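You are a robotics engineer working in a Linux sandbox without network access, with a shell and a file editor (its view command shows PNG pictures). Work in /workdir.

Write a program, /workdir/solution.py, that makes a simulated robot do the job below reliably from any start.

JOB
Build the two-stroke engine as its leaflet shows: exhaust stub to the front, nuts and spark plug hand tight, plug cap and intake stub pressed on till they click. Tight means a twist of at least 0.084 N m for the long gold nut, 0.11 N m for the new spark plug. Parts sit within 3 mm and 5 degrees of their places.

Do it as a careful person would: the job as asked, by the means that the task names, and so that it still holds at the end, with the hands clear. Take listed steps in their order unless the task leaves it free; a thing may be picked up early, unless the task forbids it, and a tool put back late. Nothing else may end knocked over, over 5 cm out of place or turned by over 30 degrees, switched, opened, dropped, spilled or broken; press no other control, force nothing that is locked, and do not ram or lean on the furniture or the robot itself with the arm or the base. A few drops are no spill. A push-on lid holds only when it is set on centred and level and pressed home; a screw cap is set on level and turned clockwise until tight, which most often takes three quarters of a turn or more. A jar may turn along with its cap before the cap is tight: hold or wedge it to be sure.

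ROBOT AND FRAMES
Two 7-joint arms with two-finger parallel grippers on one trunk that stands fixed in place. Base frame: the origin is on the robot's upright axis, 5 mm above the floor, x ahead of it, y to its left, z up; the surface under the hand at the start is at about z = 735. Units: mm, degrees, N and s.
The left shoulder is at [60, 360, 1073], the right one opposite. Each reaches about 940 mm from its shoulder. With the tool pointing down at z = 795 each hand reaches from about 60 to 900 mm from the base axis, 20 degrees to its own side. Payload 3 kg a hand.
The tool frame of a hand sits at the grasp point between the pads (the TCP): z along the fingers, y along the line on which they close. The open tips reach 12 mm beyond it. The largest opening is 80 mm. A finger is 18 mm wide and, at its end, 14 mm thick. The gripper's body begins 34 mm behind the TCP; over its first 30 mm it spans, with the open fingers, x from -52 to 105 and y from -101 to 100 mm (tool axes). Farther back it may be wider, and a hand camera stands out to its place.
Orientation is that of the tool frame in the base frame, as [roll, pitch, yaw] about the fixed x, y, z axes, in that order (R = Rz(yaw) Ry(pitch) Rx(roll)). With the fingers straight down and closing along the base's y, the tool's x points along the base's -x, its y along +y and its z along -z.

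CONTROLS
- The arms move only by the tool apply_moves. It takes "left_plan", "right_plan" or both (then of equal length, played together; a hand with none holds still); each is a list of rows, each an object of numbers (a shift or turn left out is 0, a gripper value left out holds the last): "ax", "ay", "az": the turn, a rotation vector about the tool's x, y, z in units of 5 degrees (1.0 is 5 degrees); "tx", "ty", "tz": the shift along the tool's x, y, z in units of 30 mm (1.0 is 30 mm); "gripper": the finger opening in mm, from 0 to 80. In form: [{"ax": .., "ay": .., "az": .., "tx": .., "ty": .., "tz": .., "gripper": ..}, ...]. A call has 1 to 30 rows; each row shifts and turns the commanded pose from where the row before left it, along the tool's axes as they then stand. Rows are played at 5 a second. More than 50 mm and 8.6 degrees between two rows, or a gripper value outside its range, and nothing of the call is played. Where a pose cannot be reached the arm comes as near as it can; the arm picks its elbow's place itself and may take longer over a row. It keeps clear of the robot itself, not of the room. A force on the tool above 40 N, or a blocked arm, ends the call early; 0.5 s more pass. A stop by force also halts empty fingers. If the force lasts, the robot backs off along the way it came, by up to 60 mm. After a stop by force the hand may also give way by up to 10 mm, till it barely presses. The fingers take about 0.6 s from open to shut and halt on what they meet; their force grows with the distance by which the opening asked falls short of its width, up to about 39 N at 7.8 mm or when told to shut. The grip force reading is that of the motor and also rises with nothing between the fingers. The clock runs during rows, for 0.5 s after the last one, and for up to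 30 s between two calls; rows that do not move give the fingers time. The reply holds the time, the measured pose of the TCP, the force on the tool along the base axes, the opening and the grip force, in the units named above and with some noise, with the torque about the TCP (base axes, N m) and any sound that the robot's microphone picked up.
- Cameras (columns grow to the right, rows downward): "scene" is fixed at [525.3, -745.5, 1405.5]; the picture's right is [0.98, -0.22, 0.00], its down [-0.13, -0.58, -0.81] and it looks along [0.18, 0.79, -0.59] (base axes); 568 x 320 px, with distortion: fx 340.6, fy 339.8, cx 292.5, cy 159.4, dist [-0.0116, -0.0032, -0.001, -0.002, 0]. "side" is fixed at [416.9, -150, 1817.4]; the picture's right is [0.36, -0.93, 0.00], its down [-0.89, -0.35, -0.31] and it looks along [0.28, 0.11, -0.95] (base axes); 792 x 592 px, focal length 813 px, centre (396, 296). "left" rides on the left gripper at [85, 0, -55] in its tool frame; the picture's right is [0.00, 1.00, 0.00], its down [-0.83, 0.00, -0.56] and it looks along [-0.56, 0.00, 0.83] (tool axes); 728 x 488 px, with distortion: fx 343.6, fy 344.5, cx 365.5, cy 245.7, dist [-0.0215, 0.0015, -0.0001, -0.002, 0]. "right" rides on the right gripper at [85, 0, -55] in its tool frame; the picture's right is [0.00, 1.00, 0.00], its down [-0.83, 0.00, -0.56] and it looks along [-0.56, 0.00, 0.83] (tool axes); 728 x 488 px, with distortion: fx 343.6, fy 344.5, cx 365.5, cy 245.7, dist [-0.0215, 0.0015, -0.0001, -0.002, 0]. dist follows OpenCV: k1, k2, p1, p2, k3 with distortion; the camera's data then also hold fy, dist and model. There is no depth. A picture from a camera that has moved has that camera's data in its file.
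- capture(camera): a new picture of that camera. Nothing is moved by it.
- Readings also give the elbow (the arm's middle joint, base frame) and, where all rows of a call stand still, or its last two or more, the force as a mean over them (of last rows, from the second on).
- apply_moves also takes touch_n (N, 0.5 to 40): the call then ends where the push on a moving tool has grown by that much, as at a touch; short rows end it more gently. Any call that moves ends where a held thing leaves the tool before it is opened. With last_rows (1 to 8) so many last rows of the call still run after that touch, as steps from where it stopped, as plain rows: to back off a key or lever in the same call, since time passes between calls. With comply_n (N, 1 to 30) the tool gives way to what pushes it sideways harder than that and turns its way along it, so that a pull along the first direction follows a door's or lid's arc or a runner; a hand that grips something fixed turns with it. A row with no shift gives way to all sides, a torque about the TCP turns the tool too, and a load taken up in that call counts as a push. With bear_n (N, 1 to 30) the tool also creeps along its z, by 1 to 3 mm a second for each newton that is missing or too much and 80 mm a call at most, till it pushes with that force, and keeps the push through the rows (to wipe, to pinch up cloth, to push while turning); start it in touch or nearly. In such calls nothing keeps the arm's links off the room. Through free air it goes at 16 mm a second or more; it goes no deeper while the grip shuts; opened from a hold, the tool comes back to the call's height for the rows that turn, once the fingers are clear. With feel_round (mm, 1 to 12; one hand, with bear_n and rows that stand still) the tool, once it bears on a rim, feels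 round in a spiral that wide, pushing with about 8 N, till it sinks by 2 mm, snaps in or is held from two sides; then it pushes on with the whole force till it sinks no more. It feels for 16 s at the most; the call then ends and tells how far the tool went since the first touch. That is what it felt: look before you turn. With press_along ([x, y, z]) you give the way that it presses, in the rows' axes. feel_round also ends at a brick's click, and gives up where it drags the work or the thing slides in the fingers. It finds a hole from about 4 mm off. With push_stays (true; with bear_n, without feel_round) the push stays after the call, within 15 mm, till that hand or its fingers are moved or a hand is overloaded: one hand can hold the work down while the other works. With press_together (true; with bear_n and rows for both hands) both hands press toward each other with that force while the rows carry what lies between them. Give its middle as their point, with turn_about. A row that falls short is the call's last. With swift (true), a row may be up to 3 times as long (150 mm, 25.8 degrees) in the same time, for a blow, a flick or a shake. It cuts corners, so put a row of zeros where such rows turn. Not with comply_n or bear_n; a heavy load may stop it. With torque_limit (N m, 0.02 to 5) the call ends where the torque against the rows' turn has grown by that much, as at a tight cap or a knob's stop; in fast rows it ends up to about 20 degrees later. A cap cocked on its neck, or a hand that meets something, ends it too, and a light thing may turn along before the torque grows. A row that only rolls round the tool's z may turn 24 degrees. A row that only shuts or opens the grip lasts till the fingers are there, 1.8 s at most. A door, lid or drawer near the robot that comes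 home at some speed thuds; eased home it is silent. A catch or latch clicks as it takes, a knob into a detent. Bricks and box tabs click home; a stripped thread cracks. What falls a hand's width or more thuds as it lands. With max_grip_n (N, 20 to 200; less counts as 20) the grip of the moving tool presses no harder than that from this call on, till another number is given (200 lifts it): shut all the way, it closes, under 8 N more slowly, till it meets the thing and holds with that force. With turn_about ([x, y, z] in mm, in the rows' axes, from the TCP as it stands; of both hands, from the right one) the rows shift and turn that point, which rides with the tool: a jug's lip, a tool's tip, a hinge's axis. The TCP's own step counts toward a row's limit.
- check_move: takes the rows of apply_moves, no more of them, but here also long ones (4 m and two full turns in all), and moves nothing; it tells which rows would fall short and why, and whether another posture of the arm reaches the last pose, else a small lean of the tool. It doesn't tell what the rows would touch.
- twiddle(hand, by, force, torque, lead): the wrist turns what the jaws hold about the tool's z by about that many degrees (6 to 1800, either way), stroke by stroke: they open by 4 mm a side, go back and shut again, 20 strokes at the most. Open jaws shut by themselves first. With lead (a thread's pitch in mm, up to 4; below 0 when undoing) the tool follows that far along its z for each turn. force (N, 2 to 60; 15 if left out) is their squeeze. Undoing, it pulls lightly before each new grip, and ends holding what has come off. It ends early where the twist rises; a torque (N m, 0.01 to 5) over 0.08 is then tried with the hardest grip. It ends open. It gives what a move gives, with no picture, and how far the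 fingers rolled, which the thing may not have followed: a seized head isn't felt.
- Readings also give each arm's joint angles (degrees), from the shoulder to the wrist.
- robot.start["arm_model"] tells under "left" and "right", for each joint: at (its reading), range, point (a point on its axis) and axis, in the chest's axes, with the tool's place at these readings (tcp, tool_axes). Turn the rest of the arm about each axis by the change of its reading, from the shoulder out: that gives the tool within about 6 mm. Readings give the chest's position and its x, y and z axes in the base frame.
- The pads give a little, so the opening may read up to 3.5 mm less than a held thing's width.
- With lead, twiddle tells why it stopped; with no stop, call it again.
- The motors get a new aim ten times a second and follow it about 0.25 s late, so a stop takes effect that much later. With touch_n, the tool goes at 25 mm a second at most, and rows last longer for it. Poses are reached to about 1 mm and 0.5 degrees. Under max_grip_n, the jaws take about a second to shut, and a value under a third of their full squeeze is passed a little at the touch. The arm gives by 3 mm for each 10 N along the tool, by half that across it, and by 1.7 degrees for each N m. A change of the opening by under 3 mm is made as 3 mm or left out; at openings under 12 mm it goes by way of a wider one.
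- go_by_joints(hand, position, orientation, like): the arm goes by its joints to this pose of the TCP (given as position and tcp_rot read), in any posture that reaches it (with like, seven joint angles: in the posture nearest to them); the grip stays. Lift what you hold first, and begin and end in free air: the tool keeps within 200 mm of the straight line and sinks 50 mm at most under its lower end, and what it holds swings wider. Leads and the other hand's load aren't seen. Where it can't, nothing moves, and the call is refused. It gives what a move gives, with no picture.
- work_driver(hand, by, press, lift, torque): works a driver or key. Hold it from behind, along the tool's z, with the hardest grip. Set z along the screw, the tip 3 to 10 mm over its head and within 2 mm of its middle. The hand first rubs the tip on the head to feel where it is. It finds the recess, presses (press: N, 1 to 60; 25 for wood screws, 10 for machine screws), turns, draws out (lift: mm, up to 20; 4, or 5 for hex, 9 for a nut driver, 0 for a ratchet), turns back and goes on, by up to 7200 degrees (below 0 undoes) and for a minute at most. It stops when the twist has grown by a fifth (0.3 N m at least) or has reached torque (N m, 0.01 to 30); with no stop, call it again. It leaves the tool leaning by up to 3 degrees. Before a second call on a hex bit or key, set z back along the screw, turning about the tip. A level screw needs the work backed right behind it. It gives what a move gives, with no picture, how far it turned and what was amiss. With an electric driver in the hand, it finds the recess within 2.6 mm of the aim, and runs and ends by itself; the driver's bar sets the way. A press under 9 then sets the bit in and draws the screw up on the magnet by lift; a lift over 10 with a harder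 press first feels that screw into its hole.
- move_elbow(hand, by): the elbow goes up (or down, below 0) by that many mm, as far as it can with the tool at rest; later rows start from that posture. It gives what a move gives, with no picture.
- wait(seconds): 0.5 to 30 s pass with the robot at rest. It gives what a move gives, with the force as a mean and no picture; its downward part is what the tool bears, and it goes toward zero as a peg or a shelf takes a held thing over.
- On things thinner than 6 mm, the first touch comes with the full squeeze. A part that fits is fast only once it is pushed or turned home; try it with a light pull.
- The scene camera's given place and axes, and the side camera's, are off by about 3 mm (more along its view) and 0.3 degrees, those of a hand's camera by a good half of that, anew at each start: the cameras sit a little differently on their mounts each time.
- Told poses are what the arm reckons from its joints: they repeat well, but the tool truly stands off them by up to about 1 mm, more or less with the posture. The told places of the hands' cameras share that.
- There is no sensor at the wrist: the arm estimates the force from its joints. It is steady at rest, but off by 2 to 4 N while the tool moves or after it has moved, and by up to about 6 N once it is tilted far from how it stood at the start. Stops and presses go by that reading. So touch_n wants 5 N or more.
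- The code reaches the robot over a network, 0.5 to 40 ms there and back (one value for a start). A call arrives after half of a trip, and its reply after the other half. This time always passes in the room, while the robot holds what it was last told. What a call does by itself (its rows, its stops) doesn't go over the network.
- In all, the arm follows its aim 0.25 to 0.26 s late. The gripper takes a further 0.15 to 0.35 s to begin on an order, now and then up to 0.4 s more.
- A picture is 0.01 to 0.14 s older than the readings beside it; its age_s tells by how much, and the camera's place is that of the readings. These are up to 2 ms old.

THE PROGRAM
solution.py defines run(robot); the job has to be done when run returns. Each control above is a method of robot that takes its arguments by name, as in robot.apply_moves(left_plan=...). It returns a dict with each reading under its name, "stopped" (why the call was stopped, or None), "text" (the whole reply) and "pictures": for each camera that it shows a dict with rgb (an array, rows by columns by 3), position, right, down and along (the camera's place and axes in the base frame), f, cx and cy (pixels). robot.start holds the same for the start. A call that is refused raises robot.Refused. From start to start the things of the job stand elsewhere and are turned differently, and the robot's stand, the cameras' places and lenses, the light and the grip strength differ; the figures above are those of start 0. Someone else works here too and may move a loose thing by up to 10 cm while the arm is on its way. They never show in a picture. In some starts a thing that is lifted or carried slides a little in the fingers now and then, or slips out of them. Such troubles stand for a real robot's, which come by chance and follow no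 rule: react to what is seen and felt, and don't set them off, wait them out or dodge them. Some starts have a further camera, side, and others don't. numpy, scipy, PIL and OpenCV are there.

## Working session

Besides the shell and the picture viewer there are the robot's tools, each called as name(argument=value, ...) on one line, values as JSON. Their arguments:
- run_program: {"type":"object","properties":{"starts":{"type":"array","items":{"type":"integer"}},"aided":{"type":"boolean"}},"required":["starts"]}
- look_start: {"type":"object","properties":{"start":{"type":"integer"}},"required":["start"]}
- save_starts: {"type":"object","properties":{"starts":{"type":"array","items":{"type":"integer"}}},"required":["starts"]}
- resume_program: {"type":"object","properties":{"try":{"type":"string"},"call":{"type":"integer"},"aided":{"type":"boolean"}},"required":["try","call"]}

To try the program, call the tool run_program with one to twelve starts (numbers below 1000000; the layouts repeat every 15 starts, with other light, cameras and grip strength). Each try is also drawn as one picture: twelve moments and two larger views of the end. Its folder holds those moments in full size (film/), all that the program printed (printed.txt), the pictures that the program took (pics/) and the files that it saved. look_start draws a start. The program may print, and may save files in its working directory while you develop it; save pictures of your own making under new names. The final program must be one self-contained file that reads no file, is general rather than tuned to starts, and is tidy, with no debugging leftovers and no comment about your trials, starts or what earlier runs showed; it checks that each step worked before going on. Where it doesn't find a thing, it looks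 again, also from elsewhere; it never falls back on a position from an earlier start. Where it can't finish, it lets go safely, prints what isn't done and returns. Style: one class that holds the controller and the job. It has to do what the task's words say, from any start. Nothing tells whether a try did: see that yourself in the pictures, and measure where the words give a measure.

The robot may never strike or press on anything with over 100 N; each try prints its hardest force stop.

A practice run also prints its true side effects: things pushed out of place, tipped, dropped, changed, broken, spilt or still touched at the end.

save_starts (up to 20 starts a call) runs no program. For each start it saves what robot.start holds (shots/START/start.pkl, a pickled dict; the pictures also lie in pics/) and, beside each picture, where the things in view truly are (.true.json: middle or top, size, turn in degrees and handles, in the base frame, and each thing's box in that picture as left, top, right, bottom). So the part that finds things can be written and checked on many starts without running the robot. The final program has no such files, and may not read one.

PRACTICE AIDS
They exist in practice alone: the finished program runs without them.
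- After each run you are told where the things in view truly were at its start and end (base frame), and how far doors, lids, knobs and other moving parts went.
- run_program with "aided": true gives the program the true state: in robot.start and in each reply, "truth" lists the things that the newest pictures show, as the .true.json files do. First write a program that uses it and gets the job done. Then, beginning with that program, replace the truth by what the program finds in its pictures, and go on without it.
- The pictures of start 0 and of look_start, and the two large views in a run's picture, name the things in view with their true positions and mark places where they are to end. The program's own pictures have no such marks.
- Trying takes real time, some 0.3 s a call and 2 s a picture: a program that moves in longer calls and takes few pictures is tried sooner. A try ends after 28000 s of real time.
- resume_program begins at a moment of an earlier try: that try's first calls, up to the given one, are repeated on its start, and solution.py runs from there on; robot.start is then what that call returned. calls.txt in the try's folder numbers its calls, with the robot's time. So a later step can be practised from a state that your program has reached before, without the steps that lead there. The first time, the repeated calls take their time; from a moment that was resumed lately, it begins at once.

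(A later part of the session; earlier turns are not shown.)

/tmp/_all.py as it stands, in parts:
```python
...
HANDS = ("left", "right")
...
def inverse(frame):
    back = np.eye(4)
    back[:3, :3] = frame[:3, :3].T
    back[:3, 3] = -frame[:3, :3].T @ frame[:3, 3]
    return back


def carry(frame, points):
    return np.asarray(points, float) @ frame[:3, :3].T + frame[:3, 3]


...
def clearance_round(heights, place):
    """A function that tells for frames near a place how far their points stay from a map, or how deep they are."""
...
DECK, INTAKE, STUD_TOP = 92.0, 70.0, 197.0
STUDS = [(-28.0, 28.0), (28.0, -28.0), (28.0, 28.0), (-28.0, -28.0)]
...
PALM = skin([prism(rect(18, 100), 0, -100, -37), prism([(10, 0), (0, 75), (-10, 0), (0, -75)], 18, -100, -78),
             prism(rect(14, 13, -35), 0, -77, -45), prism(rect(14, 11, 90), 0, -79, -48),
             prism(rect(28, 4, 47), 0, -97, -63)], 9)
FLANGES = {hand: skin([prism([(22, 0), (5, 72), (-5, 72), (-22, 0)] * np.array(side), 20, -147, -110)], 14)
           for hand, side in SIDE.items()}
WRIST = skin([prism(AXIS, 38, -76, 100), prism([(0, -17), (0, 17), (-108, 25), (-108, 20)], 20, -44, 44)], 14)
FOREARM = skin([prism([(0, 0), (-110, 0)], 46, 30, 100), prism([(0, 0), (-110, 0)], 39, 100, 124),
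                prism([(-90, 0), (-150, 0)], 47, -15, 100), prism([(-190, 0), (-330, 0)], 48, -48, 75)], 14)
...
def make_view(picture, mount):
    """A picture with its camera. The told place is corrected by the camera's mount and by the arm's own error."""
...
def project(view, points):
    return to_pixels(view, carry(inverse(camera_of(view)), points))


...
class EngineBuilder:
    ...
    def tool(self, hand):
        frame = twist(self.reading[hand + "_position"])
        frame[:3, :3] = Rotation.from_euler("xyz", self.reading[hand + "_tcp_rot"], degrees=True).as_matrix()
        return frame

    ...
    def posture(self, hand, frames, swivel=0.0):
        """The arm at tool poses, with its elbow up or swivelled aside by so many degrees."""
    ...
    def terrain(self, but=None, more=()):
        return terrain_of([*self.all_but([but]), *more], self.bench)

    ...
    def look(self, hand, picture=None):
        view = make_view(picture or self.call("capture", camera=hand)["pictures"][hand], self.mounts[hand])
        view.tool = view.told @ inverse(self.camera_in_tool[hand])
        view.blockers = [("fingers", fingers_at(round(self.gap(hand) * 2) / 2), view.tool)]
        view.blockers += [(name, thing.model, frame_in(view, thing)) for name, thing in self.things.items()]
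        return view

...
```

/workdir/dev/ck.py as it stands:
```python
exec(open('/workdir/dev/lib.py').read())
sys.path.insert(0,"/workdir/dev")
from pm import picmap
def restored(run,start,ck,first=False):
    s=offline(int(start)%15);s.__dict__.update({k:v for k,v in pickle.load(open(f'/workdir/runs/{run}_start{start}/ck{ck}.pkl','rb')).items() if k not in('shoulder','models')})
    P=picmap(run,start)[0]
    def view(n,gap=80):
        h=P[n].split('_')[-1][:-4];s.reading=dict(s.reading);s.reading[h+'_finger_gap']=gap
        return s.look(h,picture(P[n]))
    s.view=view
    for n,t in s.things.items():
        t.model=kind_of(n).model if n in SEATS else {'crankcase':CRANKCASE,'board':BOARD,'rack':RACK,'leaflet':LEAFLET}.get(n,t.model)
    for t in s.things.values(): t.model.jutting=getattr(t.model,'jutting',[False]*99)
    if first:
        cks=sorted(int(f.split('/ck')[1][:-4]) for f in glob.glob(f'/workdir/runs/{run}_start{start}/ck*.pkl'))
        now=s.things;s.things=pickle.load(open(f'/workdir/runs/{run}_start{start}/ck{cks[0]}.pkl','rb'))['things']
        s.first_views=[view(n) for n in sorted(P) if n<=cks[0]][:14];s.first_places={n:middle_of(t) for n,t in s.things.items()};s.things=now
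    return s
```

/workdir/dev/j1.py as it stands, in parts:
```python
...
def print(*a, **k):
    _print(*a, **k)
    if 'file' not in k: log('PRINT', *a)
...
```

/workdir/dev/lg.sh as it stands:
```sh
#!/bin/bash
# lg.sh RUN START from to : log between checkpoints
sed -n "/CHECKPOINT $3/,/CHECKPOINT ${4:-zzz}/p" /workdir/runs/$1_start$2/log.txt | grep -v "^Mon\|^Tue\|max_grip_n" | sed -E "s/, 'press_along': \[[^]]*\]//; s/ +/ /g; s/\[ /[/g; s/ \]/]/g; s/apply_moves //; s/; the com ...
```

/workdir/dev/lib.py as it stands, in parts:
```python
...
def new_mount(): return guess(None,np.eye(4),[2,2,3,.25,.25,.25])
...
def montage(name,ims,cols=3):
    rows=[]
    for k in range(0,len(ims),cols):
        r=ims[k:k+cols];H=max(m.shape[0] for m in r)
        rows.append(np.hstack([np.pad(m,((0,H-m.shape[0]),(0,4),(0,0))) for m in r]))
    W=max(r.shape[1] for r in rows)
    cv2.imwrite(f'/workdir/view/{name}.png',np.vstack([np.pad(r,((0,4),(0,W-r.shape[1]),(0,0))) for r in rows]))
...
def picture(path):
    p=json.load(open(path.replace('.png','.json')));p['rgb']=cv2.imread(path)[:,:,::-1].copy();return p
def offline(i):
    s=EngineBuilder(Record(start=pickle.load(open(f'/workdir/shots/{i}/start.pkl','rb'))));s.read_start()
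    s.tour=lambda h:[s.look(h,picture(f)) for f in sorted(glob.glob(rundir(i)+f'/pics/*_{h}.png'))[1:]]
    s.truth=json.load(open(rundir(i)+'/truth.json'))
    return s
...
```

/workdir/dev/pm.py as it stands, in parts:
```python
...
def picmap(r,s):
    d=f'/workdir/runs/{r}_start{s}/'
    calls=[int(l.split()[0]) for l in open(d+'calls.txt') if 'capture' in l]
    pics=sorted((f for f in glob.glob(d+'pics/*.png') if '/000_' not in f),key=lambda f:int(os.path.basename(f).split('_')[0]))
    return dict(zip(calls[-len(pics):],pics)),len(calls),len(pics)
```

View /workdir/runs/049_start251/film.png

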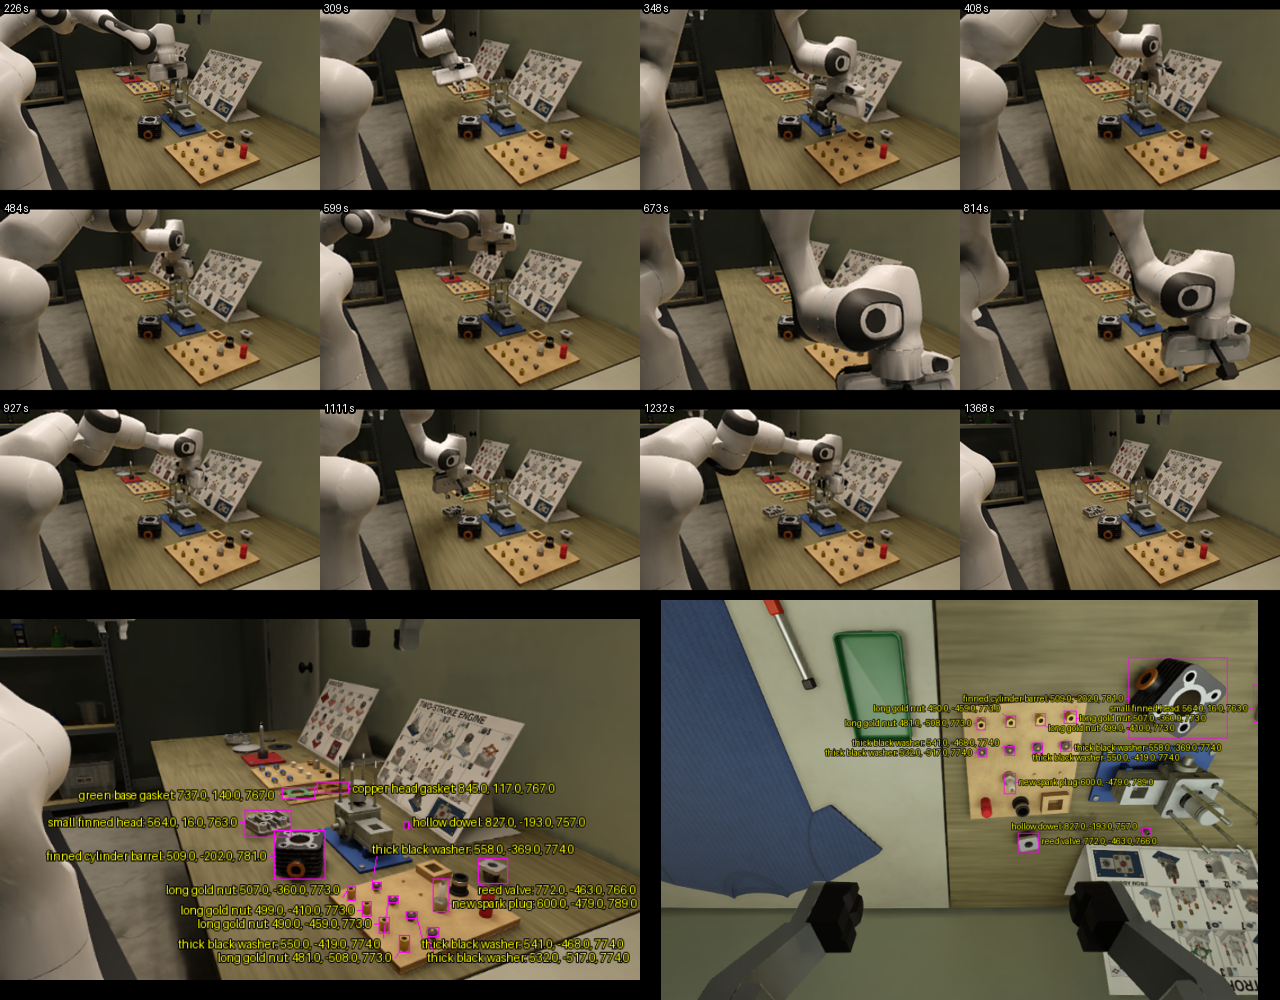

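```bash
cd /workdir && cat src/50_arms.py; W=200 dev/lg.sh 049 251 dowel | sed -n '/^PLAN/,$p' | head -32
```

```text
# -------------------------------------------------------------- controller

# How far a wrist is sent from its shoulder, its last joint from mid range, and the tool from pointing down.
USUAL, UTMOST = Record(reach=714, turn=150, tilt=63), Record(reach=717, turn=158, tilt=70)
DETOUR, NO_WAY = 7, 45  # the costs of setting a part down on the way and of a pose that will not do


def arm_at(model, joints):
    """At joint angles: the tool's frame, two points on the forearm's axis, and how they all move for each degree."""
    frame, points, axes = np.eye(4), [], []
    for point, axis, angle in zip(np.array(model["point"]), np.array(model["axis"]), joints - model["at"]):
        points.append(carry(frame, point))
        axes.append(frame[:3, :3] @ axis)
        frame = frame @ twist(point, axis * angle) @ twist(-point)
    frame = frame @ twist(model["tcp"], rotvec(np.transpose(model["tool_axes"])))
    forearm = np.array([points[5], points[5] + 100 * axes[4] * np.sign(axes[4] @ (points[3] - points[5]))])
    tip, wrist, back = (np.radians(np.cross(axes, place - points)).T for place in (frame[:3, 3], *forearm))
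    return frame, forearm, np.vstack([tip, np.transpose(axes), np.vstack([wrist, back]) * (np.arange(7) < 5)])


def joints_for(model, joints, target, forearm=None):
    """The joint angles that an arm comes to as its tool goes to a target, and if given its forearm near to a place."""
    weights = np.repeat([1.0, 0.0 if forearm is None else 0.03], 6)
    for _ in range(70):
        frame, now, rates = arm_at(model, joints)
        miss = np.r_[target[:3, 3] - frame[:3, 3], rotvec(target @ inverse(frame)),
                     np.zeros(6) if forearm is None else np.ravel(forearm - now)]
        step = np.linalg.pinv(rates * weights[:, None]) @ (miss * weights)
        joints = joints + step / max(1.0, np.abs(step).max() / 3)
    return joints


def best_bred(rate, limits, chance):
    """The lowest cost that an evolution strategy finds for a variation of a grip or stroke, and that variation."""
    batches = chance.uniform(-limits, limits, (20, 3000, 7))
    best = np.vstack(batches)[np.argsort(np.ravel([rate(batch, thinning=31) for batch in batches]))[:200]]
    paths = np.zeros_like(best)
    for count, scatter in zip(np.geomspace(200, 3, 30).astype(int), np.geomspace(1.3, 0.15, 30)):
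        brood = max(6, 240 // count), count
        steps = chance.normal(0, scatter, (*brood, 7)) * [5, 4, 6, 2, 6, 2, 8] * chance.uniform(0, 1, (*brood, 1))
        steps += paths[:count] * chance.uniform(0, 1, (*brood, 1))
        trials = np.clip(best[:count] + np.vstack([0 * steps[:1], steps]), -limits, limits)
        costs = np.hstack([rate(batch) for batch in np.array_split(np.vstack(trials), 1 + count // 50)])
        costs = costs.reshape(-1, count)
        trials, order = trials[costs.argmin(0), np.arange(count)], np.argsort(costs.min(0))
        best, paths = trials[order], (0.6 * paths[:count] + trials - best[:count])[order]
        if costs.min() > NO_WAY + 25 * scatter:
            break
    return costs.min(), best[0]


def leaning(trials):
    """The tool's turns from pointing down, for variations that begin with a pitch, a roll and a yaw."""
    tools = np.tile(np.eye(4), (len(trials), 1, 1))
    tools[:, :3, :3] = Rotation.from_euler("ZXY", trials[:, 2::-1] * [-1, 1, 1], degrees=True).as_matrix()
    return DOWN @ tools


def room_left(clearance, hand, tools, arm, thinning):
    """How far the palm and the arm stay from all things."""
    return np.min([clearance(link, points[::thinning]) - depth for link, points, depth in (
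        (tools, PALM, PALM_DEPTH), (tools, FLANGES[hand], ARM_DEPTH),
        (arm.wrist, WRIST, ARM_DEPTH), (arm.forearm, FOREARM, ARM_DEPTH))], 0)


def strokes_through(thing, stick, space, trials):
    """The tool's poses while the low end of a held stick sweeps through a part, and two places where it may end.

    Each variation of the stroke gives the tool's pitch, roll and yaw, and the stroke's length, heading and offset.
    """
    tools, middle, body = leaning(trials), middle_of(thing), carry(thing.frame, thing.model.skin)
    radius, floor, height = norm((body - middle)[:, :2], axis=1).max(), body[:, 2].min(), np.ptp(body[:, 2])
    points, angles = placed(tools, stick), np.radians(trials[:, 4:5] + np.arange(0, 360, 18))
    sides = np.dstack([np.cos(angles), np.sin(angles), 0 * angles])
    way, lowest = sides[:, 0], points[..., 2:].min(1)
    shift = middle - points.mean(1, where=points[..., 2:] < lowest[:, None] + 8) + trials[:, 5:6] * np.cross(UP, way)
    shift[:, 2:] = floor + np.clip(height / 6, 1, 3) - lowest
    extent = (points @ sides.swapaxes(1, 2)).max(1, where=(points + shift[:, None])[..., 2:] < floor + height + 1,
                                                 initial=-np.inf)
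    shifts = shift + np.linspace(-radius - 22, 45 + 4 * trials[:, 3], 13)[..., None] * way
    places = middle + np.multiply.outer((-2, 2), np.cross(UP, way)[:, None])
    for shift in shifts[:, :, None]:    # the part gives way by the shortest step that no wall bars
        steps = np.maximum(0, extent + radius - dot(places - shift, sides))[..., None]
        barred = height_at(space, places + steps * sides) < min(radius, height_at(space, middle)) - 1
        places = np.take_along_axis(places + steps * sides, (steps + 99 * barred[..., None]).argmin(2)[..., None], 2)
    return shifted(tools, shifts), places[:, :, 0]


def cost_of(way):
    return way.cost


def easy(way):
    return way and way.cost - way.toll < 15


class Setback(Exception):
    """A step went wrong and may be tried again."""


class EngineBuilder:
    """Finds the kit, and fits its parts one by one in the leaflet's order."""

    def __init__(self, robot):
        self.robot = robot
        self.reading = robot.start
        self.aim = {hand: self.tool(hand) for hand in HANDS}
        self.things = {}
        self.fitted, self.missing, self.colours, self.stages = [], {}, {}, {}
        self.first_views, self.first_places, self.shunned, self.sounds = [], {}, [], set()
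        self.hand, self.held, self.width, self.sought = "right", None, 0.0, None
        self.bench, self.chance = 740.0, np.random.default_rng(0)
        self.mounts, self.camera_in_tool, self.models, self.shoulder = {}, {}, {}, {}

    # ---- arms

    def call(self, control, **arguments):
        reply = getattr(self.robot, control)(**arguments)
        if "left_position" in reply:
            self.reading = reply
        for heard in re.findall(r"heard: (.*)", reply["text"]):
            self.sounds.update(re.findall(r"[a-z]+", heard))
        return reply

    def tool(self, hand):
        frame = twist(self.reading[hand + "_position"])
        frame[:3, :3] = Rotation.from_euler("xyz", self.reading[hand + "_tcp_rot"], degrees=True).as_matrix()
        return frame

    def gap(self, hand):
        return self.reading[hand + "_finger_gap"]

    def arm_touches(self):
        return "leant on" in self.reading["text"]

    def move(self, hand, *targets, speed=235.0, gap=None, rest=0, **options):
        """Take the tool through the targets at a speed in mm/s. Tells whether it ran to the end."""
        rows, here = [], self.aim[hand]
        for target in targets:
            way, start = inverse(here) @ target, here
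            count = int(np.ceil(max(norm(way[:3, 3]) * 5 / speed, norm(rotvec(way)) / 8.3, 1e-6)))
            for i in range(1, count + 1):
                there = between(start, target, i / count)
                step, here = inverse(here) @ there, there
                rows.append(dict(zip(("tx", "ty", "tz", "ax", "ay", "az"),
                                     map(float, np.r_[step[:3, 3] / 30, rotvec(step) / 5]))))
        rows += [{} for _ in range(rest)]
        if gap is not None:
            rows[0]["gripper"] = float(gap)
        self.aim[hand] = here
        for first in range(0, len(rows), 30):
            reply = self.call("apply_moves", **{hand + "_plan": rows[first:first + 30]}, **options)
            if reply["stopped"] or "out of reach" in reply["text"] or "bear_n" in options:
                self.aim[hand] = self.tool(hand)
                return False
        return True

    def settle(self, hand, target, **options):
        """Move to a target in free air, and make up for a drift of the commanded pose."""
        for _ in range(3):
            if not self.move(hand, target, rest=1, **options) or self.arm_touches():
                break
            miss = inverse(target) @ self.tool(hand)
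            if norm(miss[:3, 3]) < 1.0 and norm(rotvec(miss)) < 0.4:
                break
            self.aim[hand] = self.tool(hand)

    def set_gap(self, hand, gap, **options):
        self.move(hand, rest=1, gap=gap, **options)
        self.move(hand, rest=1)

    def posture(self, hand, frames, swivel=0.0):
        """The arm at tool poses, with its elbow up or swivelled aside by so many degrees."""
        axis, across, side = frames[..., :3, 2], frames[..., :3, 0], SIDE[hand]
        flange = frames[..., :3, 3] - 207 * axis - self.shoulder[hand]
        outward, angle = unit(flange * [1, 1, 0]), np.radians(swivel)[..., None]
        for inertia in (0, 0.6, 0.6, 0.6):
            wrist = flange - 88 * outward
            span, line = np.maximum(norm(wrist, axis=-1, keepdims=True), 100.0), unit(wrist)
            corner = np.arccos(np.minimum(1.0, (span ** 2 + 392.8 ** 2 - 326.6 ** 2) / (785.6 * span))) + 0.212
            aside = unit(np.cross(UP, line))
            aside = aside * np.cos(angle) + np.cross(line, aside) * np.sin(angle)
            along = line * np.cos(corner) + np.cross(aside, line) * np.sin(corner)
            outward = unit(unit(np.cross(axis, np.cross(along, axis))) + inertia * outward)
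        wrist, hinge = flange - 88 * outward, np.cross(outward, axis)
        upper = np.arccos(np.clip((span ** 2 + 326.6 ** 2 - 392.8 ** 2) / (653.2 * span), -1, 1)) + 0.255

        def frame_of(*columns):
            frame = np.array(frames)
            frame[..., :3, :] = np.stack(columns, -1)
            return shifted(frame, self.shoulder[hand])

        turn = np.degrees(np.arctan2(dot(np.cross(outward, across), axis), -dot(outward, across)))
        return Record(wrist=frame_of(outward, -side * hinge, axis, flange),
                      forearm=frame_of(along, np.cross(along, hinge), -side * hinge, wrist),
                      span=norm(wrist, axis=-1), turn=wrap(turn + 45 * side), sideways=dot(axis, aside),
                      sag=angle_between(line * np.cos(upper) - np.cross(aside, line) * np.sin(upper), UP),
                      bend=angle_between(along, axis), roll=angle_between(hinge, aside), tilt=angle_between(axis, -UP))

    def effort(self, hand, arm, limits):
        """How awkward postures are for an arm, and by how much they pass its limits."""
        cost = ((np.maximum(0.0, arm.span - 640) / 45) ** 2 + ((arm.turn - 35 * SIDE[hand]) / 110) ** 2
                + 2 * arm.sideways ** 2 + (np.maximum(0.0, 22 - arm.bend) / 7) ** 2)
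        excess = (250 - arm.span, arm.span - limits.reach, np.abs(arm.turn) - limits.turn, arm.tilt - limits.tilt,
                  8 - arm.bend, arm.roll - 115, arm.sag - 96)
        return cost, np.maximum(0.0, excess).sum(0)

    def strain(self, hand, frames):
        """How awkward tool poses are for an arm; infinite where they are out of its usual reach."""
        cost, excess = self.effort(hand, self.posture(hand, frames), USUAL)
        return np.where(excess > 0, np.inf, cost)

    def within_reach(self, hand, frames):
        """The poses, drawn toward the shoulder as far as the arm needs."""
        for _ in range(4):
            wrist = self.posture(hand, frames).forearm[..., :3, 3] - self.shoulder[hand]
            excess = np.maximum(0.0, norm(wrist, axis=-1, keepdims=True) - UTMOST.reach)
            frames = shifted(frames, -unit(wrist * [1, 1, 0]) * excess)
        return frames

    def set_posture(self, hand, target, swivel, tolerance):
        """With the tool at rest, give the arm the posture from which its forearm comes to a target as planned."""
        model, reading = self.models[hand], self.reading
        start = np.array(reading[hand + "_joint angles"], float)
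        here = arm_at(model, start)[0]
        to_model = here @ inverse(self.tool(hand))
        joints = joints_for(model, start, to_model @ target)
        planned = carry(to_model @ self.posture(hand, target, swivel).forearm, [(0, 0, 0), (-100, 0, 0)])
        if norm(arm_at(model, joints)[1] - planned, axis=1).max() < tolerance:
            return
        joints = joints_for(model, joints_for(model, joints, to_model @ target, planned), here)
        if np.abs(joints - np.clip(joints, *np.sort(model["range"]).T)).max() > 5:
            return
        for stage in np.linspace(start, joints, 2 + int(np.abs(joints - start).max() / 18))[1:]:
            with suppress(self.robot.Refused):      # short stages keep the tool from swinging out
                if self.call("go_by_joints", hand=hand, like=joints_for(model, stage, here).tolist(),
                             position=reading[hand + "_position"], orientation=reading[hand + "_tcp_rot"])["stopped"]:
                    break
        self.aim[hand] = self.tool(hand)

    def all_but(self, names):
        return [thing for name, thing in self.things.items() if name not in names and not thing.held]

    def terrain(self, but=None, more=()):
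        return terrain_of([*self.all_but([but]), *more], self.bench)

    def overlaps(self, terrain, hand, frames, gaps, margins, swivel=0.0):
        """How far tool poses have to rise till the fingers, the palm and the arm clear all things by their margins."""
        fingers, palm, arm = map(terrain, np.add(margins, (0, PALM_DEPTH, ARM_DEPTH)).tolist())
        posture = self.posture(hand, frames, swivel)
        jaws = np.vstack([fingers_at(max(round(gap), 14)).skin for gap in gaps])
        links = (frames, FLANGES[hand]), (posture.wrist, WRIST), (posture.forearm, FOREARM)
        return np.array([depth_in(fingers, frames, jaws) + 0.7,
                         depth_in(palm, frames, PALM) + PALM_DEPTH + 2.5,
                         np.max([depth_in(arm, *link) for link in links], 0) + ARM_DEPTH + min(margins[2], NEAR)])

    def lift_needed(self, terrain, hand, frames, gaps, margins=LEAST, swivel=0.0):
        return self.overlaps(terrain, hand, frames, gaps, margins, swivel).max(0)

    def track(self, terrain, start, target):
        """The corners of a way that carries a load over other things as little as can be, and climbs in the open."""
        in_front = carry(self.things["crankcase"].frame, list(product(range(-240, 281, 40), (-130, -170, -210), [0])))
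        corners, exposure = np.vstack([start, in_front[in_front[:, 0] > 430]]), 0.0
        for end, (margin, weight) in product((start, target), ((WIDE, 10), (FAR, 1))):
            under = 3 + weight * np.sqrt(np.abs(height_at(terrain(margin), np.linspace(end, corners, 40)) - self.bench))
            exposure += norm((corners - end)[:, :2], axis=1) * under.mean(0) + abs(target - start)[2] / 2 * under[-1]
        corner = corners[exposure.argmin(), :2]
        return np.array([start, (*corner, start[2]), (*corner, target[2]), target])

    def route(self, terrain, hand, start, target, gap, load):
        """Poses that lead up, over all things and down to a target, turning the way that the wrist allows."""
        headings = [np.degrees(np.arctan2(-end[0, 1], end[1, 1])) for end in (start, target)]
        wanted = self.posture(hand, target).turn - SIDE[hand] * (self.reading[hand + "_joint angles"][6] + 45)
        turn = wanted + wrap(headings[1] - headings[0] - wanted)
        ends, last = (start[:3, 3], target[:3, 3]), pose(yaw=-turn) @ target
        corners = self.track(terrain, *ends) if load else np.array(ends)
        along = np.r_[0, np.cumsum(norm(np.diff(corners, axis=0), axis=1))]
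        legs = 1 + int(max(np.hypot(turn, norm(rotvec(inverse(start) @ last))) / 8, along[-1] / 42))
        shares = np.linspace(0, 1, 3 * legs + 1)
        frames = np.array([pose(yaw=turn * share) @ between(start, last, share) for share in shares])
        frames[:, :3, 3] = np.transpose([np.interp(shares * along[-1], along, column) for column in corners.T])
        frames = self.within_reach(hand, frames)
        lifts = self.lift_needed(terrain, hand, frames, (gap, gap / 3), AMPLE) + 14
        if load:
            lifts = np.maximum(lifts, depth_in(terrain(WIDE), frames @ load.frame, load.model.skin) + 12)
        heights = np.maximum(frames[:, 2, 3] + np.maximum(lifts, 0), self.bench + 95)
        heights = np.minimum(np.maximum.accumulate(heights), np.maximum.accumulate(heights[::-1])[::-1])
        lifts = maximum_filter1d(heights - frames[:, 2, 3], 7)[::3]
        return self.within_reach(hand, raised(frames[::3], lifts))

    def travel(self, hand, target, gap=None, load=None, descent=0.0, swivel=0.0):
        """Go to a pose, keeping the arm and its load well clear, ready for a descent. Tells whether it got there."""
        start = self.aim[hand] = self.tool(hand)
        terrain, bottom = self.terrain(), raised(target, -descent)
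        route = self.route(terrain, hand, start, target, max(gap or 0.0, self.gap(hand)), load)
        if route[0][2, 3] > start[2, 3] + 5 and not self.move(hand, route[0], speed=150):
            return False
        self.set_posture(hand, self.tool(hand), 0.0, 30)
        if not self.move(hand, *route, gap=gap, speed=120 if load else 235):
            return False
        close = self.overlaps(terrain, hand, bottom, [0], AMPLE, swivel)[2] > -15
        self.set_posture(hand, bottom, swivel, 3 if close else 40)
        self.aim[hand] = self.tool(hand)
        return self.move(hand, route[-1], target, speed=100, rest=1)

    def park(self, hand):
        spot = pose(400, 520 * SIDE[hand], self.bench + 440, 15 * SIDE[hand]) @ DOWN
        if norm(self.tool(hand)[:3, 3] - spot[:3, 3]) > 30:
            self.travel(hand, spot)

    def make_way_for(self, hand):
        self.park("left" if hand == "right" else "right")

    # ---- cameras

    def read_start(self):
        start = self.robot.start
        for hand in HANDS:
            self.mounts[hand] = guess(None, np.eye(4), [2, 2, 3, 0.25, 0.25, 0.25])
            told = make_view(start["pictures"][hand], self.mounts[hand]).told
            self.camera_in_tool[hand] = inverse(self.tool(hand)) @ told
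            self.models[hand] = start["arm_model"][hand]
            self.shoulder[hand] = np.dot(self.models[hand]["point"][1], start["chest axes"]) + start["chest position"]

    def look(self, hand, picture=None):
        view = make_view(picture or self.call("capture", camera=hand)["pictures"][hand], self.mounts[hand])
        view.tool = view.told @ inverse(self.camera_in_tool[hand])
        view.blockers = [("fingers", fingers_at(round(self.gap(hand) * 2) / 2), view.tool)]
        view.blockers += [(name, thing.model, frame_in(view, thing)) for name, thing in self.things.items()]
        return view

PLAN dowel 1 right c29 det2 tilt 6 grip 84 w10.5 yaw 170 turn -54 span 701 open 60 CRAMPED swivel -54 76s
 #269 joints right [18. 53. -1. 59. 3. 73. 26.] [-0. -0. 0. 0. -0. -0. -0.]
 #270 joints right [27. 55. -16. 59. 15. 74. 21.] [0. 0. -0. 0. 0. 0. -0.]
 #271 joints right [35. 58. -31. 58. 28. 77. 17.] [0. 0. -1. 0. 0. 0. -0.]
 #272 joints right [41. 63. -46. 57. 42. 81. 12.] [-1. -1. 3. 0. -3. -1. 1.]
 #273 joints right [46. 69. -60. 56. 55. 85. 9.] [-1. -2. 4. 0. -4. -2. 1.]
 #281 right {touch_n: 7} p[781.1, -127.8, 777.2] F[-0.3, -0.3, -0.6] gap 60.0/0.1 the right wrist leant on something, up to 13 N | row 5: the arm was blocked
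PRINT The dowel: the hand could not get at it.
PLAN dowel 1 right c30 det2 tilt 7 grip 83 w10.5 yaw -10 turn 127 span 702 open 54 CRAMPED swivel -59 74s
PLAN dowel 1 right c30 det2 tilt 7 grip 84 w10.5 yaw -9 turn 126 span 700 open 58 CRAMPED swivel -49 82s
 #283 joints right [36. 63. -35. 57. 35. 75. 20.] [-1. -0. 2. -0. -2. -0. 1.]
 #284 joints right [27. 59. -17. 58. 18. 71. 26.] [-0. 0. 1. -1. -1. 0. 0.]
 #285 joints right [17. 57. -0. 59. 3. 70. 32.] [-0. 0. 0. -1. -0. 0. 0.]
 #287 joints right [10. 57. 13. 60. -10. 71. -149.] [-1. 0. 1. -0. -1. 0. 0.]
 #288 joints right [19. 56. -2. 60. 4. 71. -155.] [-1. 0. 1. -0. -1. 0. 1.]
 #289 joints right [28. 58. -18. 60. 18. 72. -160.] [-2. -0. 3. -0. -3. -0. 1.]
 #290 joints right [36. 61. -34. 59. 32. 75. -166.] [-2. -1. 4. 0. -4. -1. 1.]
 #291 joints right [43. 67. -49. 58. 47. 79. -170.] [-2. -2. 5. -0. -4. -1. 1.]
 #292 joints right [47. 73. -63. 57. 60. 85. -173.] [-2. -2. 5. -0. -5. -2. 1.]
 #300 right {touch_n: 7} p[776.9, -126.6, 775.3] F[0.3, 0.4, 2.0] gap 54.0/0.0 the right wrist leant on something, up to 32 N
PRINT The dowel: the hand could not get at it.
PLAN dowel 1 right c36 det2 tilt 3 grip 93 w10.5 yaw -1 turn 129 span 685 open 75 CRAMPED swivel -29 73s
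PLAN dowel 1 right c36 det2 tilt 7 grip 97 w10.5 yaw -3 turn 128 span 698 open 77 CRAMPED swivel -33 79s
 #301 right {} p[775.5, -129.7, 855.6] F[-0.1, 1.3, 0.0] gap 54.0/0.0 the right wrist leant on something, up to 30 N
 #302 joints right [40. 66. -43. 58. 42. 77. -168.] [-2. -1. 4. 0. -4. -1. 1.]
 #303 joints right [34. 61. -29. 59. 28. 73. -164.] [-2. -1. 4. -0. -3. -0. 1.]
 #304 joints right [26. 58. -14. 59. 15. 71. -159.] [-0. 0. 0. -0. -1. 0. 0.]
 #305 joints right [18. 57. -0. 60. 2. 70. -154.] [0. 0. -0. -0. 0. 0. -0.]
 #307 joints right [30. 52. -17. 67. 15. 67. -167.] [-1. -0. 2. -0. -2. -0. 1.]
 #308 joints right [40. 56. -35. 66. 31. 70. -174.] [-2. -1. 4. 0. -4. -1. 1.]
 #316 right {touch_n: 7} p[775.4, -112.8, 778.9] F[1.4, 0.3, 1.3] gap 75.0/0.2 the right wrist leant on something, up to 37 N | row 15: the arm was blocked
PRINT The dowel: the hand could not get at it.
```

```bash
cd /workdir && export OMP_NUM_THREADS=1 && cat dev/pm.py; ls runs/049_start251/pics/*.png | tail -30 | xargs -n1 basename | tr '\n' ' '; cat src/10_geometry.py | sed -n '/^def terrain_of/,$p'
```

```text
import glob,os
def picmap(r,s):
    d=f'/workdir/runs/{r}_start{s}/'
    calls=[int(l.split()[0]) for l in open(d+'calls.txt') if 'capture' in l]
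    pics=sorted((f for f in glob.glob(d+'pics/*.png') if '/000_' not in f),key=lambda f:int(os.path.basename(f).split('_')[0]))
    return dict(zip(calls[-len(pics):],pics)),len(calls),len(pics)
337_right.png 339_right.png 342_right.png 354_right.png 356_right.png 359_right.png 370_right.png 372_right.png 375_right.png 385_right.png 388_right.png 390_right.png 394_right.png 400_right.png 409_right.png 419_right.png 421_right.png 425_right.png 432_right.png 435_right.png 438_right.png 454_right.png 456_right.png 460_right.png 472_right.png 474_right.png 479_right.png 485_right.png 487_right.png 490_right.png def terrain_of(things, bench, ceiling=np.inf):
    """A function that gives the map of things on the bench for a margin, without what juts out over a ceiling."""
    blocks = [carry(thing.frame, points) for thing in things for points in thing.model.skins]
    blocks = [block for block in blocks if block[:, 2].min() < ceiling]
    heights = np.full(MAP_SIZE, bench, np.float32)
    for block in sorted(blocks, key=lambda points: points[:, 2].max()):
        cells = np.round(block[:, :2] - MAP_CORNER).astype(np.int32)
        cv2.fillConvexPoly(heights, cv2.convexHull(cells[:, ::-1].copy()), float(block[:, 2].max()))

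    @lru_cache(maxsize=None)
    def grown(margin):
        square = round(0.42 * margin)
        return cv2.dilate(cv2.dilate(heights, np.ones((2 * square + 1,) * 2)),
                          cv2.getStructuringElement(cv2.MORPH_CROSS, (3, 3)), iterations=margin - square)

    return grown


def height_at(heights, points):
    rows, columns = (np.clip(points[..., i] - MAP_CORNER[i] + 0.5, 0, MAP_SIZE[i] - 1).astype(int) for i in (0, 1))
    return heights[rows, columns]


def space_in(heights, level):
    """A map of how far it is to the next thing that stands as high as a level."""
    return cv2.distanceTransform(np.uint8(heights < level), cv2.DIST_L2, 3)


def depth_in(heights, frames, points):
    """For each frame, how far its points would have to rise to be over a map; below 0 where they are."""
    points = placed(frames, points)
    return (height_at(heights, points) - points[..., 2]).max(-1)


def clearance_round(heights, place):
    """A function that tells for frames near a place how far their points stay from a map, or how deep they are."""
    corner = np.round(place - (240, 240, 30))
    tops = height_at(heights, corner[:2] + 2 * np.dstack(np.mgrid[:240, :240])) - corner[2]
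    field, buried = np.full((160, 240, 240), 27, np.float32), 0.0
    for level in range(160):
        aside = cv2.distanceTransform(np.uint8(tops < 2 * level), cv2.DIST_L2, cv2.DIST_MASK_PRECISE)
        for over, layer in enumerate(field[level:level + 14]):
            np.minimum(layer, 2 * np.hypot(aside, over) - 1, out=layer)
    for layer in field[::-1]:
        buried += np.clip(5 - layer, 0, 2)
        layer -= 0.3 * buried

    def clearance(frames, points):
        cells = np.moveaxis(placed(frames, points) - corner, -1, 0) / 2
        return map_coordinates(np.moveaxis(field, 0, -1), cells, order=1, cval=FAR).min(-1)

    return clearance
```

```bash
cd /workdir && export OMP_NUM_THREADS=1 && cat > dev/u7.py <<'E'
exec(open('/workdir/dev/f0.py').read())
s=restored('048','251',137);P=picmap('049','251')[0];c=s.things['crankcase'].frame
cases=[(281,(781.1,-127.8,777.2),-54),(300,(776.9,-126.6,775.3),-49),(316,(775.4,-112.8,778.9),-33),(331,(783.9,-137.3,788.4),-79),(379,(774.7,-112.2,771.0),-26),(391,(785.1,-122.3,776.3),-49),(412,(779.1,-127.2,777.2),-65),(430,(775.7,-111.8,773.2),-26),(441,(776.8,-112.2,771.6),-30)]
T=s.terrain(but='head');cl=clearance_round(T(0),np.array([770,-145,750.]))
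print(s.bench,c[:3,3],s.shoulder)
tips=carry(c,[(*x,STUD_TOP) for x in STUDS])
for n,p,sw in cases:
    k=max(x for x in P if x<n);v=s.look('right',picture(P[k]));f=v.tool.copy();z0=f[2,3];f[:3,3]=p
    a=s.posture('right',f,sw)
    print(n,k,round(z0),[round(float(cl(l,q))-d,1) for l,q,d in ((f,PALM,3),(f,FLANGES['right'],7),(a.wrist,WRIST,7),(a.forearm,FOREARM,7))])
    for nm,l,q in (('wrist',a.wrist,WRIST),('fore',a.forearm,FOREARM),('tool',f,np.vstack([PALM,FLANGES['right']]))):
        t=carry(inverse(l),tips);d=norm(t[:,None]-q,axis=2).min(1);print('   ',nm,d.argmin(),t[d.argmin()],round(d.min(),1))
E
python dev/u7.py
```

```text
749.827286728959 [ 680.18 -177.44  749.83] {'left': array([  60.1,  359.9, 1073.1]), 'right': array([  60.1, -360.1, 1073.1])}
281 280 789 [11.7, 20.0, 8.9, 20.0]
    wrist 0 [-85.16 -28.65  45.63] 18.8
    fore 3 [-37.97 -62.52 -16.43] 34.4
    tool 0 [  75.79  -48.25 -161.37] 45.8
300 299 790 [11.7, 20.0, 10.2, 20.0]
    wrist 0 [-83.19 -30.41  44.39] 20.1
    fore 3 [-34.27 -61.99 -16.91] 36.4
    tool 0 [ -75.96   45.55 -162.61] 53.5
316 315 789 [17.3, 20.0, 15.9, 20.0]
    wrist 0 [-73.6  -40.45  43.12] 26.1
    fore 3 [-14.53 -58.36 -23.01] 49.4
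    tool 0 [ -69.18   47.62 -163.88] 50.1
331 330 789 [10.2, 20.0, 15.5, 20.0]
    wrist 0 [-86.68 -28.31  58.53] 23.8
    fore 3 [-50.26 -67.09 -17.7 ] 31.8
    tool 0 [  80.46  -42.91 -148.47] 47.2
379 378 789 [14.4, 20.0, 12.9, 20.0]
    wrist 0 [-99.02 -27.86  45.71] 22.6
    fore 3 [-47.4  -68.53  -5.94] 34.8
    tool 0 [  89.84  -50.11 -161.29] 59.4
391 390 789 [17.0, 20.0, 13.1, 20.0]
    wrist 0 [-89.62 -32.15  44.95] 23.4
    fore 3 [-40.52 -63.22 -17.3 ] 33.5
    tool 0 [  81.18  -49.74 -162.05] 51.3
412 411 789 [12.6, 20.0, 12.4, 20.0]
    wrist 0 [-79.51 -34.6   44.62] 23.0
    fore 3 [-36.19 -57.63 -23.99] 33.2
    tool 0 [ -73.11   46.63 -162.38] 51.9
430 429 789 [14.6, 20.0, 13.1, 20.0]
    wrist 0 [-92.24 -31.05  44.17] 23.6
    fore 3 [-36.51 -67.16 -10.26] 39.2
    tool 0 [ -83.12   50.64 -162.83] 62.0
441 440 790 [11.8, 20.0, 12.9, 20.0]
    wrist 0 [-100.35  -27.5    46.32] 22.6
    fore 3 [-50.54 -68.38  -6.4 ] 32.7
    tool 0 [  93.16  -46.33 -160.68] 61.8
```

```bash
cd /workdir && for f in runs/0{3,4}*/log.txt; do awk -v f=$f '/^PLAN/{p=$0} /turn err|leant on/{ if (p ~ /CRAMPED/) {n=split($0,a," "); print substr(f,6,13), substr(p,6,100), "|", ($0 ~ /leant/ ? "LEANT" : a[n]); p=""} }' $f; done | sed 's/CRAMPED//' | cut -c1-150 | tail -70
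```

```text
033_start5/lo dowel 1 left c10 det0 tilt 12 grip 12 w10.5 yaw -165 turn 69 span 713 open 20  swivel 0 0s | 0.3
033_start5/lo dowel 2 left c15 det1 tilt 29 grip 29 w10.5 yaw 26 turn -99 span 661 open 27  swivel 50 22s | LEANT
033_start5/lo dowel 2 left c13 det0 tilt 17 grip 12 w10.5 yaw -155 turn 75 span 712 open 20  swivel 0 1s | LEANT
033_start6/lo reed right c24 det2 tilt 23 grip 80 w42 yaw -97 turn 32 span 717 open 58  swivel 13 67s | 0.9
033_start9/lo reed left c19 det2 tilt 4 grip 60 w42 yaw 178 turn 73 span 502 open 54  swivel 4 65s | 1.4
033_start9/lo stub left c20 det2 tilt 32 grip 148 w26.2 yaw 145 turn 55 span 699 open 39  swivel 3 16s | 0.3
034_start200/ dowel 1 left c14 det0 tilt 17 grip 12 w10.5 yaw 177 turn 48 span 711 open 20  swivel 0 1s | 0.2
034_start200/ dowel 2 left c15 det0 tilt 17 grip 12 w10.5 yaw -153 turn 77 span 712 open 20  swivel 0 1s | 0.3
034_start205/ reed right c17 det1 tilt 35 grip 33 w36 yaw -1 turn 97 span 711 open 52  swivel 39 40s | 0.7
034_start205/ dowel 2 left c41 det1 tilt 34 grip 34 w10.5 yaw -20 turn -111 span 701 open 80  swivel -55 18 | -0.8
034_start206/ dowel 1 left c25 det1 tilt 51 grip 51 w10.5 yaw -104 turn 108 span 694 open 59  swivel 8 24s | 8.8
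034_start206/ dowel 2 right c20 det1 tilt 18 grip 17 w10.5 yaw 142 turn -85 span 717 open 36  swivel -3 17s | 0.5
034_start207/ reed left c14 det1 tilt 47 grip 46 w42 yaw -99 turn 90 span 641 open 58  swivel -5 52s | 0.1
034_start207/ dowel 2 right c11 det0 tilt 35 grip 35 w10.5 yaw 0 turn 69 span 674 open 20  swivel 0 1s | -0.3
037_start210/ reed left c27 det1 tilt 37 grip 35 w50 yaw -129 turn 99 span 715 open 66  swivel -4 66s | 0.3
037_start210/ dowel 2 right c17 det1 tilt 43 grip 43 w10.5 yaw 105 turn -116 span 716 open 29  swivel 4 34s | 2.3
037_start211/ dowel 2 right c20 det1 tilt 36 grip 36 w10.5 yaw -0 turn 128 span 717 open 28  swivel -0 22s | -2.4
037_start212/ dowel 1 left c17 det1 tilt 31 grip 31 w10.5 yaw -132 turn 97 span 717 open 21  swivel 3 32s | 0.1
037_start213/ copper left c25 det1 tilt 50 grip 50 w64 yaw -7 turn -112 span 692 open 77  swivel -14 42s | 1.1
037_start213/ reed right c14 det1 tilt 36 grip 35 w42 yaw -17 turn 50 span 659 open 58  swivel 17 47s | 0.6
037_start213/ dowel 2 right c18 det1 tilt 28 grip 27 w10.5 yaw -29 turn 91 span 717 open 22  swivel 10 36s | 0.2
037_start215/ dowel 1 left c14 det0 tilt 17 grip 12 w10.5 yaw 177 turn 48 span 710 open 20  swivel 0 1s | 0.8
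037_start215/ dowel 2 left c15 det0 tilt 17 grip 12 w10.5 yaw -153 turn 77 span 711 open 20  swivel 0 1s | 0.1
038_start206/ reed right c41 det9 tilt 35 grip 90 w10 yaw -40 turn 75 span 712 open 69  swivel -77 LAST 22s | LEANT
038_start206/ reed right c46 det9 tilt 33 grip 88 w10 yaw -41 turn 76 span 712 open 71  swivel -78 LAST 24s | LEANT
039_start220/ reed right c21 det1 tilt 14 grip 62 w42 yaw 128 turn -117 span 717 open 56  swivel 19 30s | 0.6
039_start220/ dowel 2 left c40 det1 tilt 35 grip 35 w10.5 yaw -21 turn -111 span 701 open 80  swivel -66 19 | -0.8
039_start221/ dowel 1 right c20 det1 tilt 16 grip 16 w10.5 yaw 141 turn -93 span 717 open 37  swivel 19 22s | 0.1
039_start221/ dowel 2 left c24 det1 tilt 52 grip 52 w10.5 yaw -105 turn 118 span 690 open 55  swivel -32 26 | 4.0
039_start222/ dowel 2 right c11 det0 tilt 35 grip 35 w10.5 yaw -0 turn 70 span 674 open 20  swivel 0 1s | -0.9
039_start222/ reed left c15 det1 tilt 48 grip 47 w42 yaw -98 turn 93 span 640 open 58  swivel -11 29s | 0.3
039_start226/ cap right c19 det2 tilt 2 grip 89 w20.6 yaw -169 turn -39 span 491 open 33  swivel 0 40s | 0.8
039_start226/ dowel 2 right c23 det1 tilt 39 grip 39 w10.5 yaw -3 turn 126 span 717 open 29  swivel 1 18s | -1.9
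039_start227/ dowel 2 left c17 det1 tilt 32 grip 31 w10.5 yaw -133 turn 96 span 717 open 26  swivel 0 23s | 0.3
039_start228/ reed right c13 det1 tilt 30 grip 30 w42 yaw -13 turn 69 span 659 open 56  swivel 6 38s | -0.1
039_start228/ dowel 2 right c25 det9 tilt 28 grip 27 w10 yaw -33 turn 84 span 717 open 19  swivel 23 LAST 4 | -0.8
040_start221/ dowel 2 right c46 det1 tilt 25 grip 25 w10.5 yaw -104 turn -15 span 697 open 73  swivel 55 29 | -0.9
041_start225/ reed left c24 det1 tilt 29 grip 21 w42 yaw -149 turn 88 span 717 open 54  swivel -18 67s | -0.3
041_start225/ dowel 1 right c17 det1 tilt 13 grip 13 w10.5 yaw -36 turn 75 span 714 open 21  swivel 23 31s | 0.2
041_start230/ dowel 1 left c14 det0 tilt 17 grip 12 w10.5 yaw 177 turn 48 span 710 open 20  swivel 0 1s | 0.2
041_start230/ dowel 2 left c15 det1 tilt 29 grip 29 w10.5 yaw 26 turn -100 span 663 open 25  swivel 51 29s | LEANT
041_start230/ dowel 2 left c13 det0 tilt 17 grip 12 w10.5 yaw -155 turn 74 span 713 open 20  swivel 0 1s | 0.1
041_start234/ nut 1 right c40 det4 tilt 22 grip 112 w13 yaw -171 turn -50 span 492 open 38  swivel -12 63s | 0.0
041_start235/ reed right c18 det1 tilt 35 grip 33 w36 yaw -1 turn 97 span 711 open 52  swivel 41 48s | 0.4
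041_start235/ dowel 2 left c49 det1 tilt 34 grip 34 w10.5 yaw -23 turn -112 span 704 open 80  swivel -71 28 | -0.5
041_start236/ dowel 1 right c23 det1 tilt 20 grip 17 w10.5 yaw 140 turn -93 span 711 open 22  swivel 25 31s | 0.7
041_start236/ dowel 2 right c44 det1 tilt 24 grip 24 w10.5 yaw -104 turn -3 span 692 open 68  swivel 3 33s | -0.0
041_start237/ reed left c14 det1 tilt 46 grip 45 w42 yaw -98 turn 93 span 639 open 58  swivel -7 65s | 0.3
041_start237/ dowel 2 right c11 det0 tilt 35 grip 35 w10.5 yaw 0 turn 70 span 672 open 20  swivel 0 1s | -0.6
042_start239/ dowel 1 right c21 det2 tilt 14 grip 76 w10.5 yaw -157 turn -104 span 546 open 21  swivel 19 1 | 0.5
042_start240/ reed left c25 det1 tilt 28 grip 21 w42 yaw -149 turn 89 span 717 open 55  swivel -19 81s | -0.4
042_start240/ dowel 2 right c17 det1 tilt 44 grip 43 w10.5 yaw 101 turn -122 span 714 open 21  swivel 18 38 | 5.5
042_start240/ reed right c15 det9 tilt 24 grip 156 w10 yaw -120 turn 20 span 556 open 58  swivel 3 LAST 60s | -1.1
042_start241/ dowel 2 right c21 det1 tilt 39 grip 38 w10.5 yaw -2 turn 134 span 717 open 21  swivel 2 28s | -3.1
042_start242/ dowel 2 left c17 det1 tilt 32 grip 32 w10.5 yaw -132 turn 100 span 717 open 21  swivel -11 38 | 0.1
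042_start243/ copper left c24 det1 tilt 50 grip 50 w64 yaw -7 turn -111 span 693 open 77  swivel -12 59s | 2.9
042_start243/ reed right c14 det1 tilt 35 grip 34 w42 yaw -17 turn 51 span 659 open 58  swivel 14 51s | 0.6
042_start243/ dowel 1 right c24 det9 tilt 28 grip 27 w10 yaw -30 turn 94 span 715 open 18  swivel -3 LAST 5 | -1.1
042_start243/ stub right c19 det2 tilt 11 grip 87 w26.2 yaw 175 turn -56 span 485 open 38  swivel 1 20s | 2.4
042_start245/ dowel 1 left c14 det0 tilt 17 grip 12 w10.5 yaw 177 turn 48 span 711 open 20  swivel 0 1s | 0.3
042_start245/ dowel 2 left c15 det0 tilt 17 grip 12 w10.5 yaw -153 turn 77 span 712 open 20  swivel 0 1s | 0.4
049_start251/ dowel 1 right c29 det2 tilt 6 grip 84 w10.5 yaw 170 turn -54 span 701 open 60  swivel -54 76s | LEANT
049_start251/ dowel 1 right c30 det2 tilt 7 grip 84 w10.5 yaw -9 turn 126 span 700 open 58  swivel -49 82s | LEANT
049_start251/ dowel 1 right c36 det2 tilt 7 grip 97 w10.5 yaw -3 turn 128 span 698 open 77  swivel -33 79s | LEANT
049_start251/ dowel 1 right c33 det2 tilt 7 grip 84 w10.5 yaw 165 turn -55 span 699 open 31  swivel -79 83s | LEANT
049_start251/ dowel 1 right c35 det2 tilt 11 grip 101 w10.5 yaw 176 turn -58 span 710 open 80  swivel -26 8 | LEANT
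049_start251/ dowel 1 right c35 det2 tilt 6 grip 84 w10.5 yaw 170 turn -55 span 701 open 62  swivel -49 80s | LEANT
049_start251/ dowel 1 right c37 det2 tilt 6 grip 84 w10.5 yaw -10 turn 127 span 701 open 57  swivel -65 81s | LEANT
049_start251/ dowel 1 right c42 det2 tilt 9 grip 99 w10.5 yaw 176 turn -56 span 702 open 80  swivel -26 84s | LEANT
049_start251/ dowel 1 right c44 det2 tilt 7 grip 83 w10.5 yaw 169 turn -52 span 703 open 63  swivel -70 80s | LEANT
```

```bash
cd /workdir && export OMP_NUM_THREADS=1 && cat > dev/u8.py <<'E'
exec(open('/workdir/dev/f0.py').read())
ims=[]
for i in range(15):
    s=offline(i);st=s.robot.start
    if 'side' not in st['pictures']: continue
    for cam in ('side',):
        v=make_view(st['pictures'][cam],new_mount());im=cv2.resize(v.rgb[...,::-1].copy(),None,fx=1,fy=1)
        for h in HANDS:
            a=s.posture(h,s.tool(h))
            for l,q,col in ((a.wrist,WRIST,(0,0,255)),(a.forearm,FOREARM,(0,200,0))):
                for p in project(v,carry(l,q)): cv2.circle(im,tuple(np.round(p).astype(int)),1,col,-1)
        ims.append(im)
montage('a',ims[:4],2)
E
python dev/u8.py; grep -h "leant" runs/041_start230/log.txt runs/033_start5/log.txt runs/038_start206/log.txt | cut -c1-200; grep -l "leant" runs/0{3,4}*/log.txt; ls runs/049_start251/film
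```

```text
  #123 apply_moves left {'touch_n': 7} p[818.8, 150.2, 820.3] F[-0.5, 0.0, -0.4] gap 25.3/0.0 the left wrist leant on something, up to 13 N | stopped in row 3 (left hand): the arm was blocked; the com
  #149 apply_moves left {'touch_n': 7} p[821.6, 144.4, 823.4] F[0.4, -1.2, -1.2] gap 26.3/0.0 the left wrist leant on something, up to 35 N | stopped in row 6 (left hand): the arm was blocked (hand on
  #150 apply_moves left {} p[821.3, 145.8, 892.3] F[-1.1, -0.6, -1.9] gap 26.3/0.0 the left wrist leant on something, up to 7 N
  #772 apply_moves right {'touch_n': 7} p[842.0, -170.8, 796.0] F[-2.9, -0.7, -1.4] gap 70.0/0.1 the right wrist leant on something, up to 10 N
  #773 apply_moves right {'touch_n': 7} p[842.0, -170.8, 796.0] F[-3.0, -0.7, -1.4] gap 70.0/0.1 the right wrist leant on something, up to 10 N
  #774 apply_moves right {'touch_n': 7} p[840.9, -171.5, 794.9] F[-2.5, -1.2, -1.3] gap 70.0/0.0 the right wrist leant on something, up to 11 N
  #775 apply_moves right {'touch_n': 7} p[842.5, -171.8, 795.5] F[-3.9, -0.8, -2.9] gap 70.0/0.0 the right wrist leant on something, up to 17 N
  #777 apply_moves right {'touch_n': 7} p[844.5, -168.2, 794.3] F[-2.7, -1.8, -3.1] gap 70.0/0.1 the right wrist leant on something, up to 44 N | stopped in row 10 (right hand): the arm was blocked (h
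  #778 apply_moves right {} p[845.1, -170.6, 924.5] F[-2.7, -2.0, -1.3] gap 70.0/0.0 the right wrist leant on something, up to 5 N
  #794 apply_moves right {'touch_n': 7} p[841.4, -170.7, 795.4] F[-2.7, -0.8, -2.1] gap 70.0/0.1 the right wrist leant on something, up to 8 N
  #795 apply_moves right {'touch_n': 7} p[841.1, -169.3, 795.7] F[-1.7, -1.7, -2.4] gap 70.0/0.0 the right wrist leant on something, up to 12 N
  #797 apply_moves right {'touch_n': 7} p[844.5, -164.6, 790.8] F[-3.0, -1.1, -2.2] gap 70.0/0.0 the right wrist leant on something, up to 44 N | stopped in row 13 (right hand): the arm was blocked (h
  #798 apply_moves right {} p[844.9, -165.8, 916.2] F[-2.4, -1.9, -3.5] gap 70.0/0.1 the right wrist leant on something, up to 7 N
runs/033_start5/log.txt
runs/033_start7/log.txt
runs/038_start206/log.txt
runs/041_start230/log.txt
runs/049_start251/log.txt
00_226s.png
01_309s.png
02_348s.png
03_408s.png
04_484s.png
05_599s.png
06_673s.png
07_814s.png
08_927s.png
09_1111s.png
10_1232s.png
11_1368s.png
```

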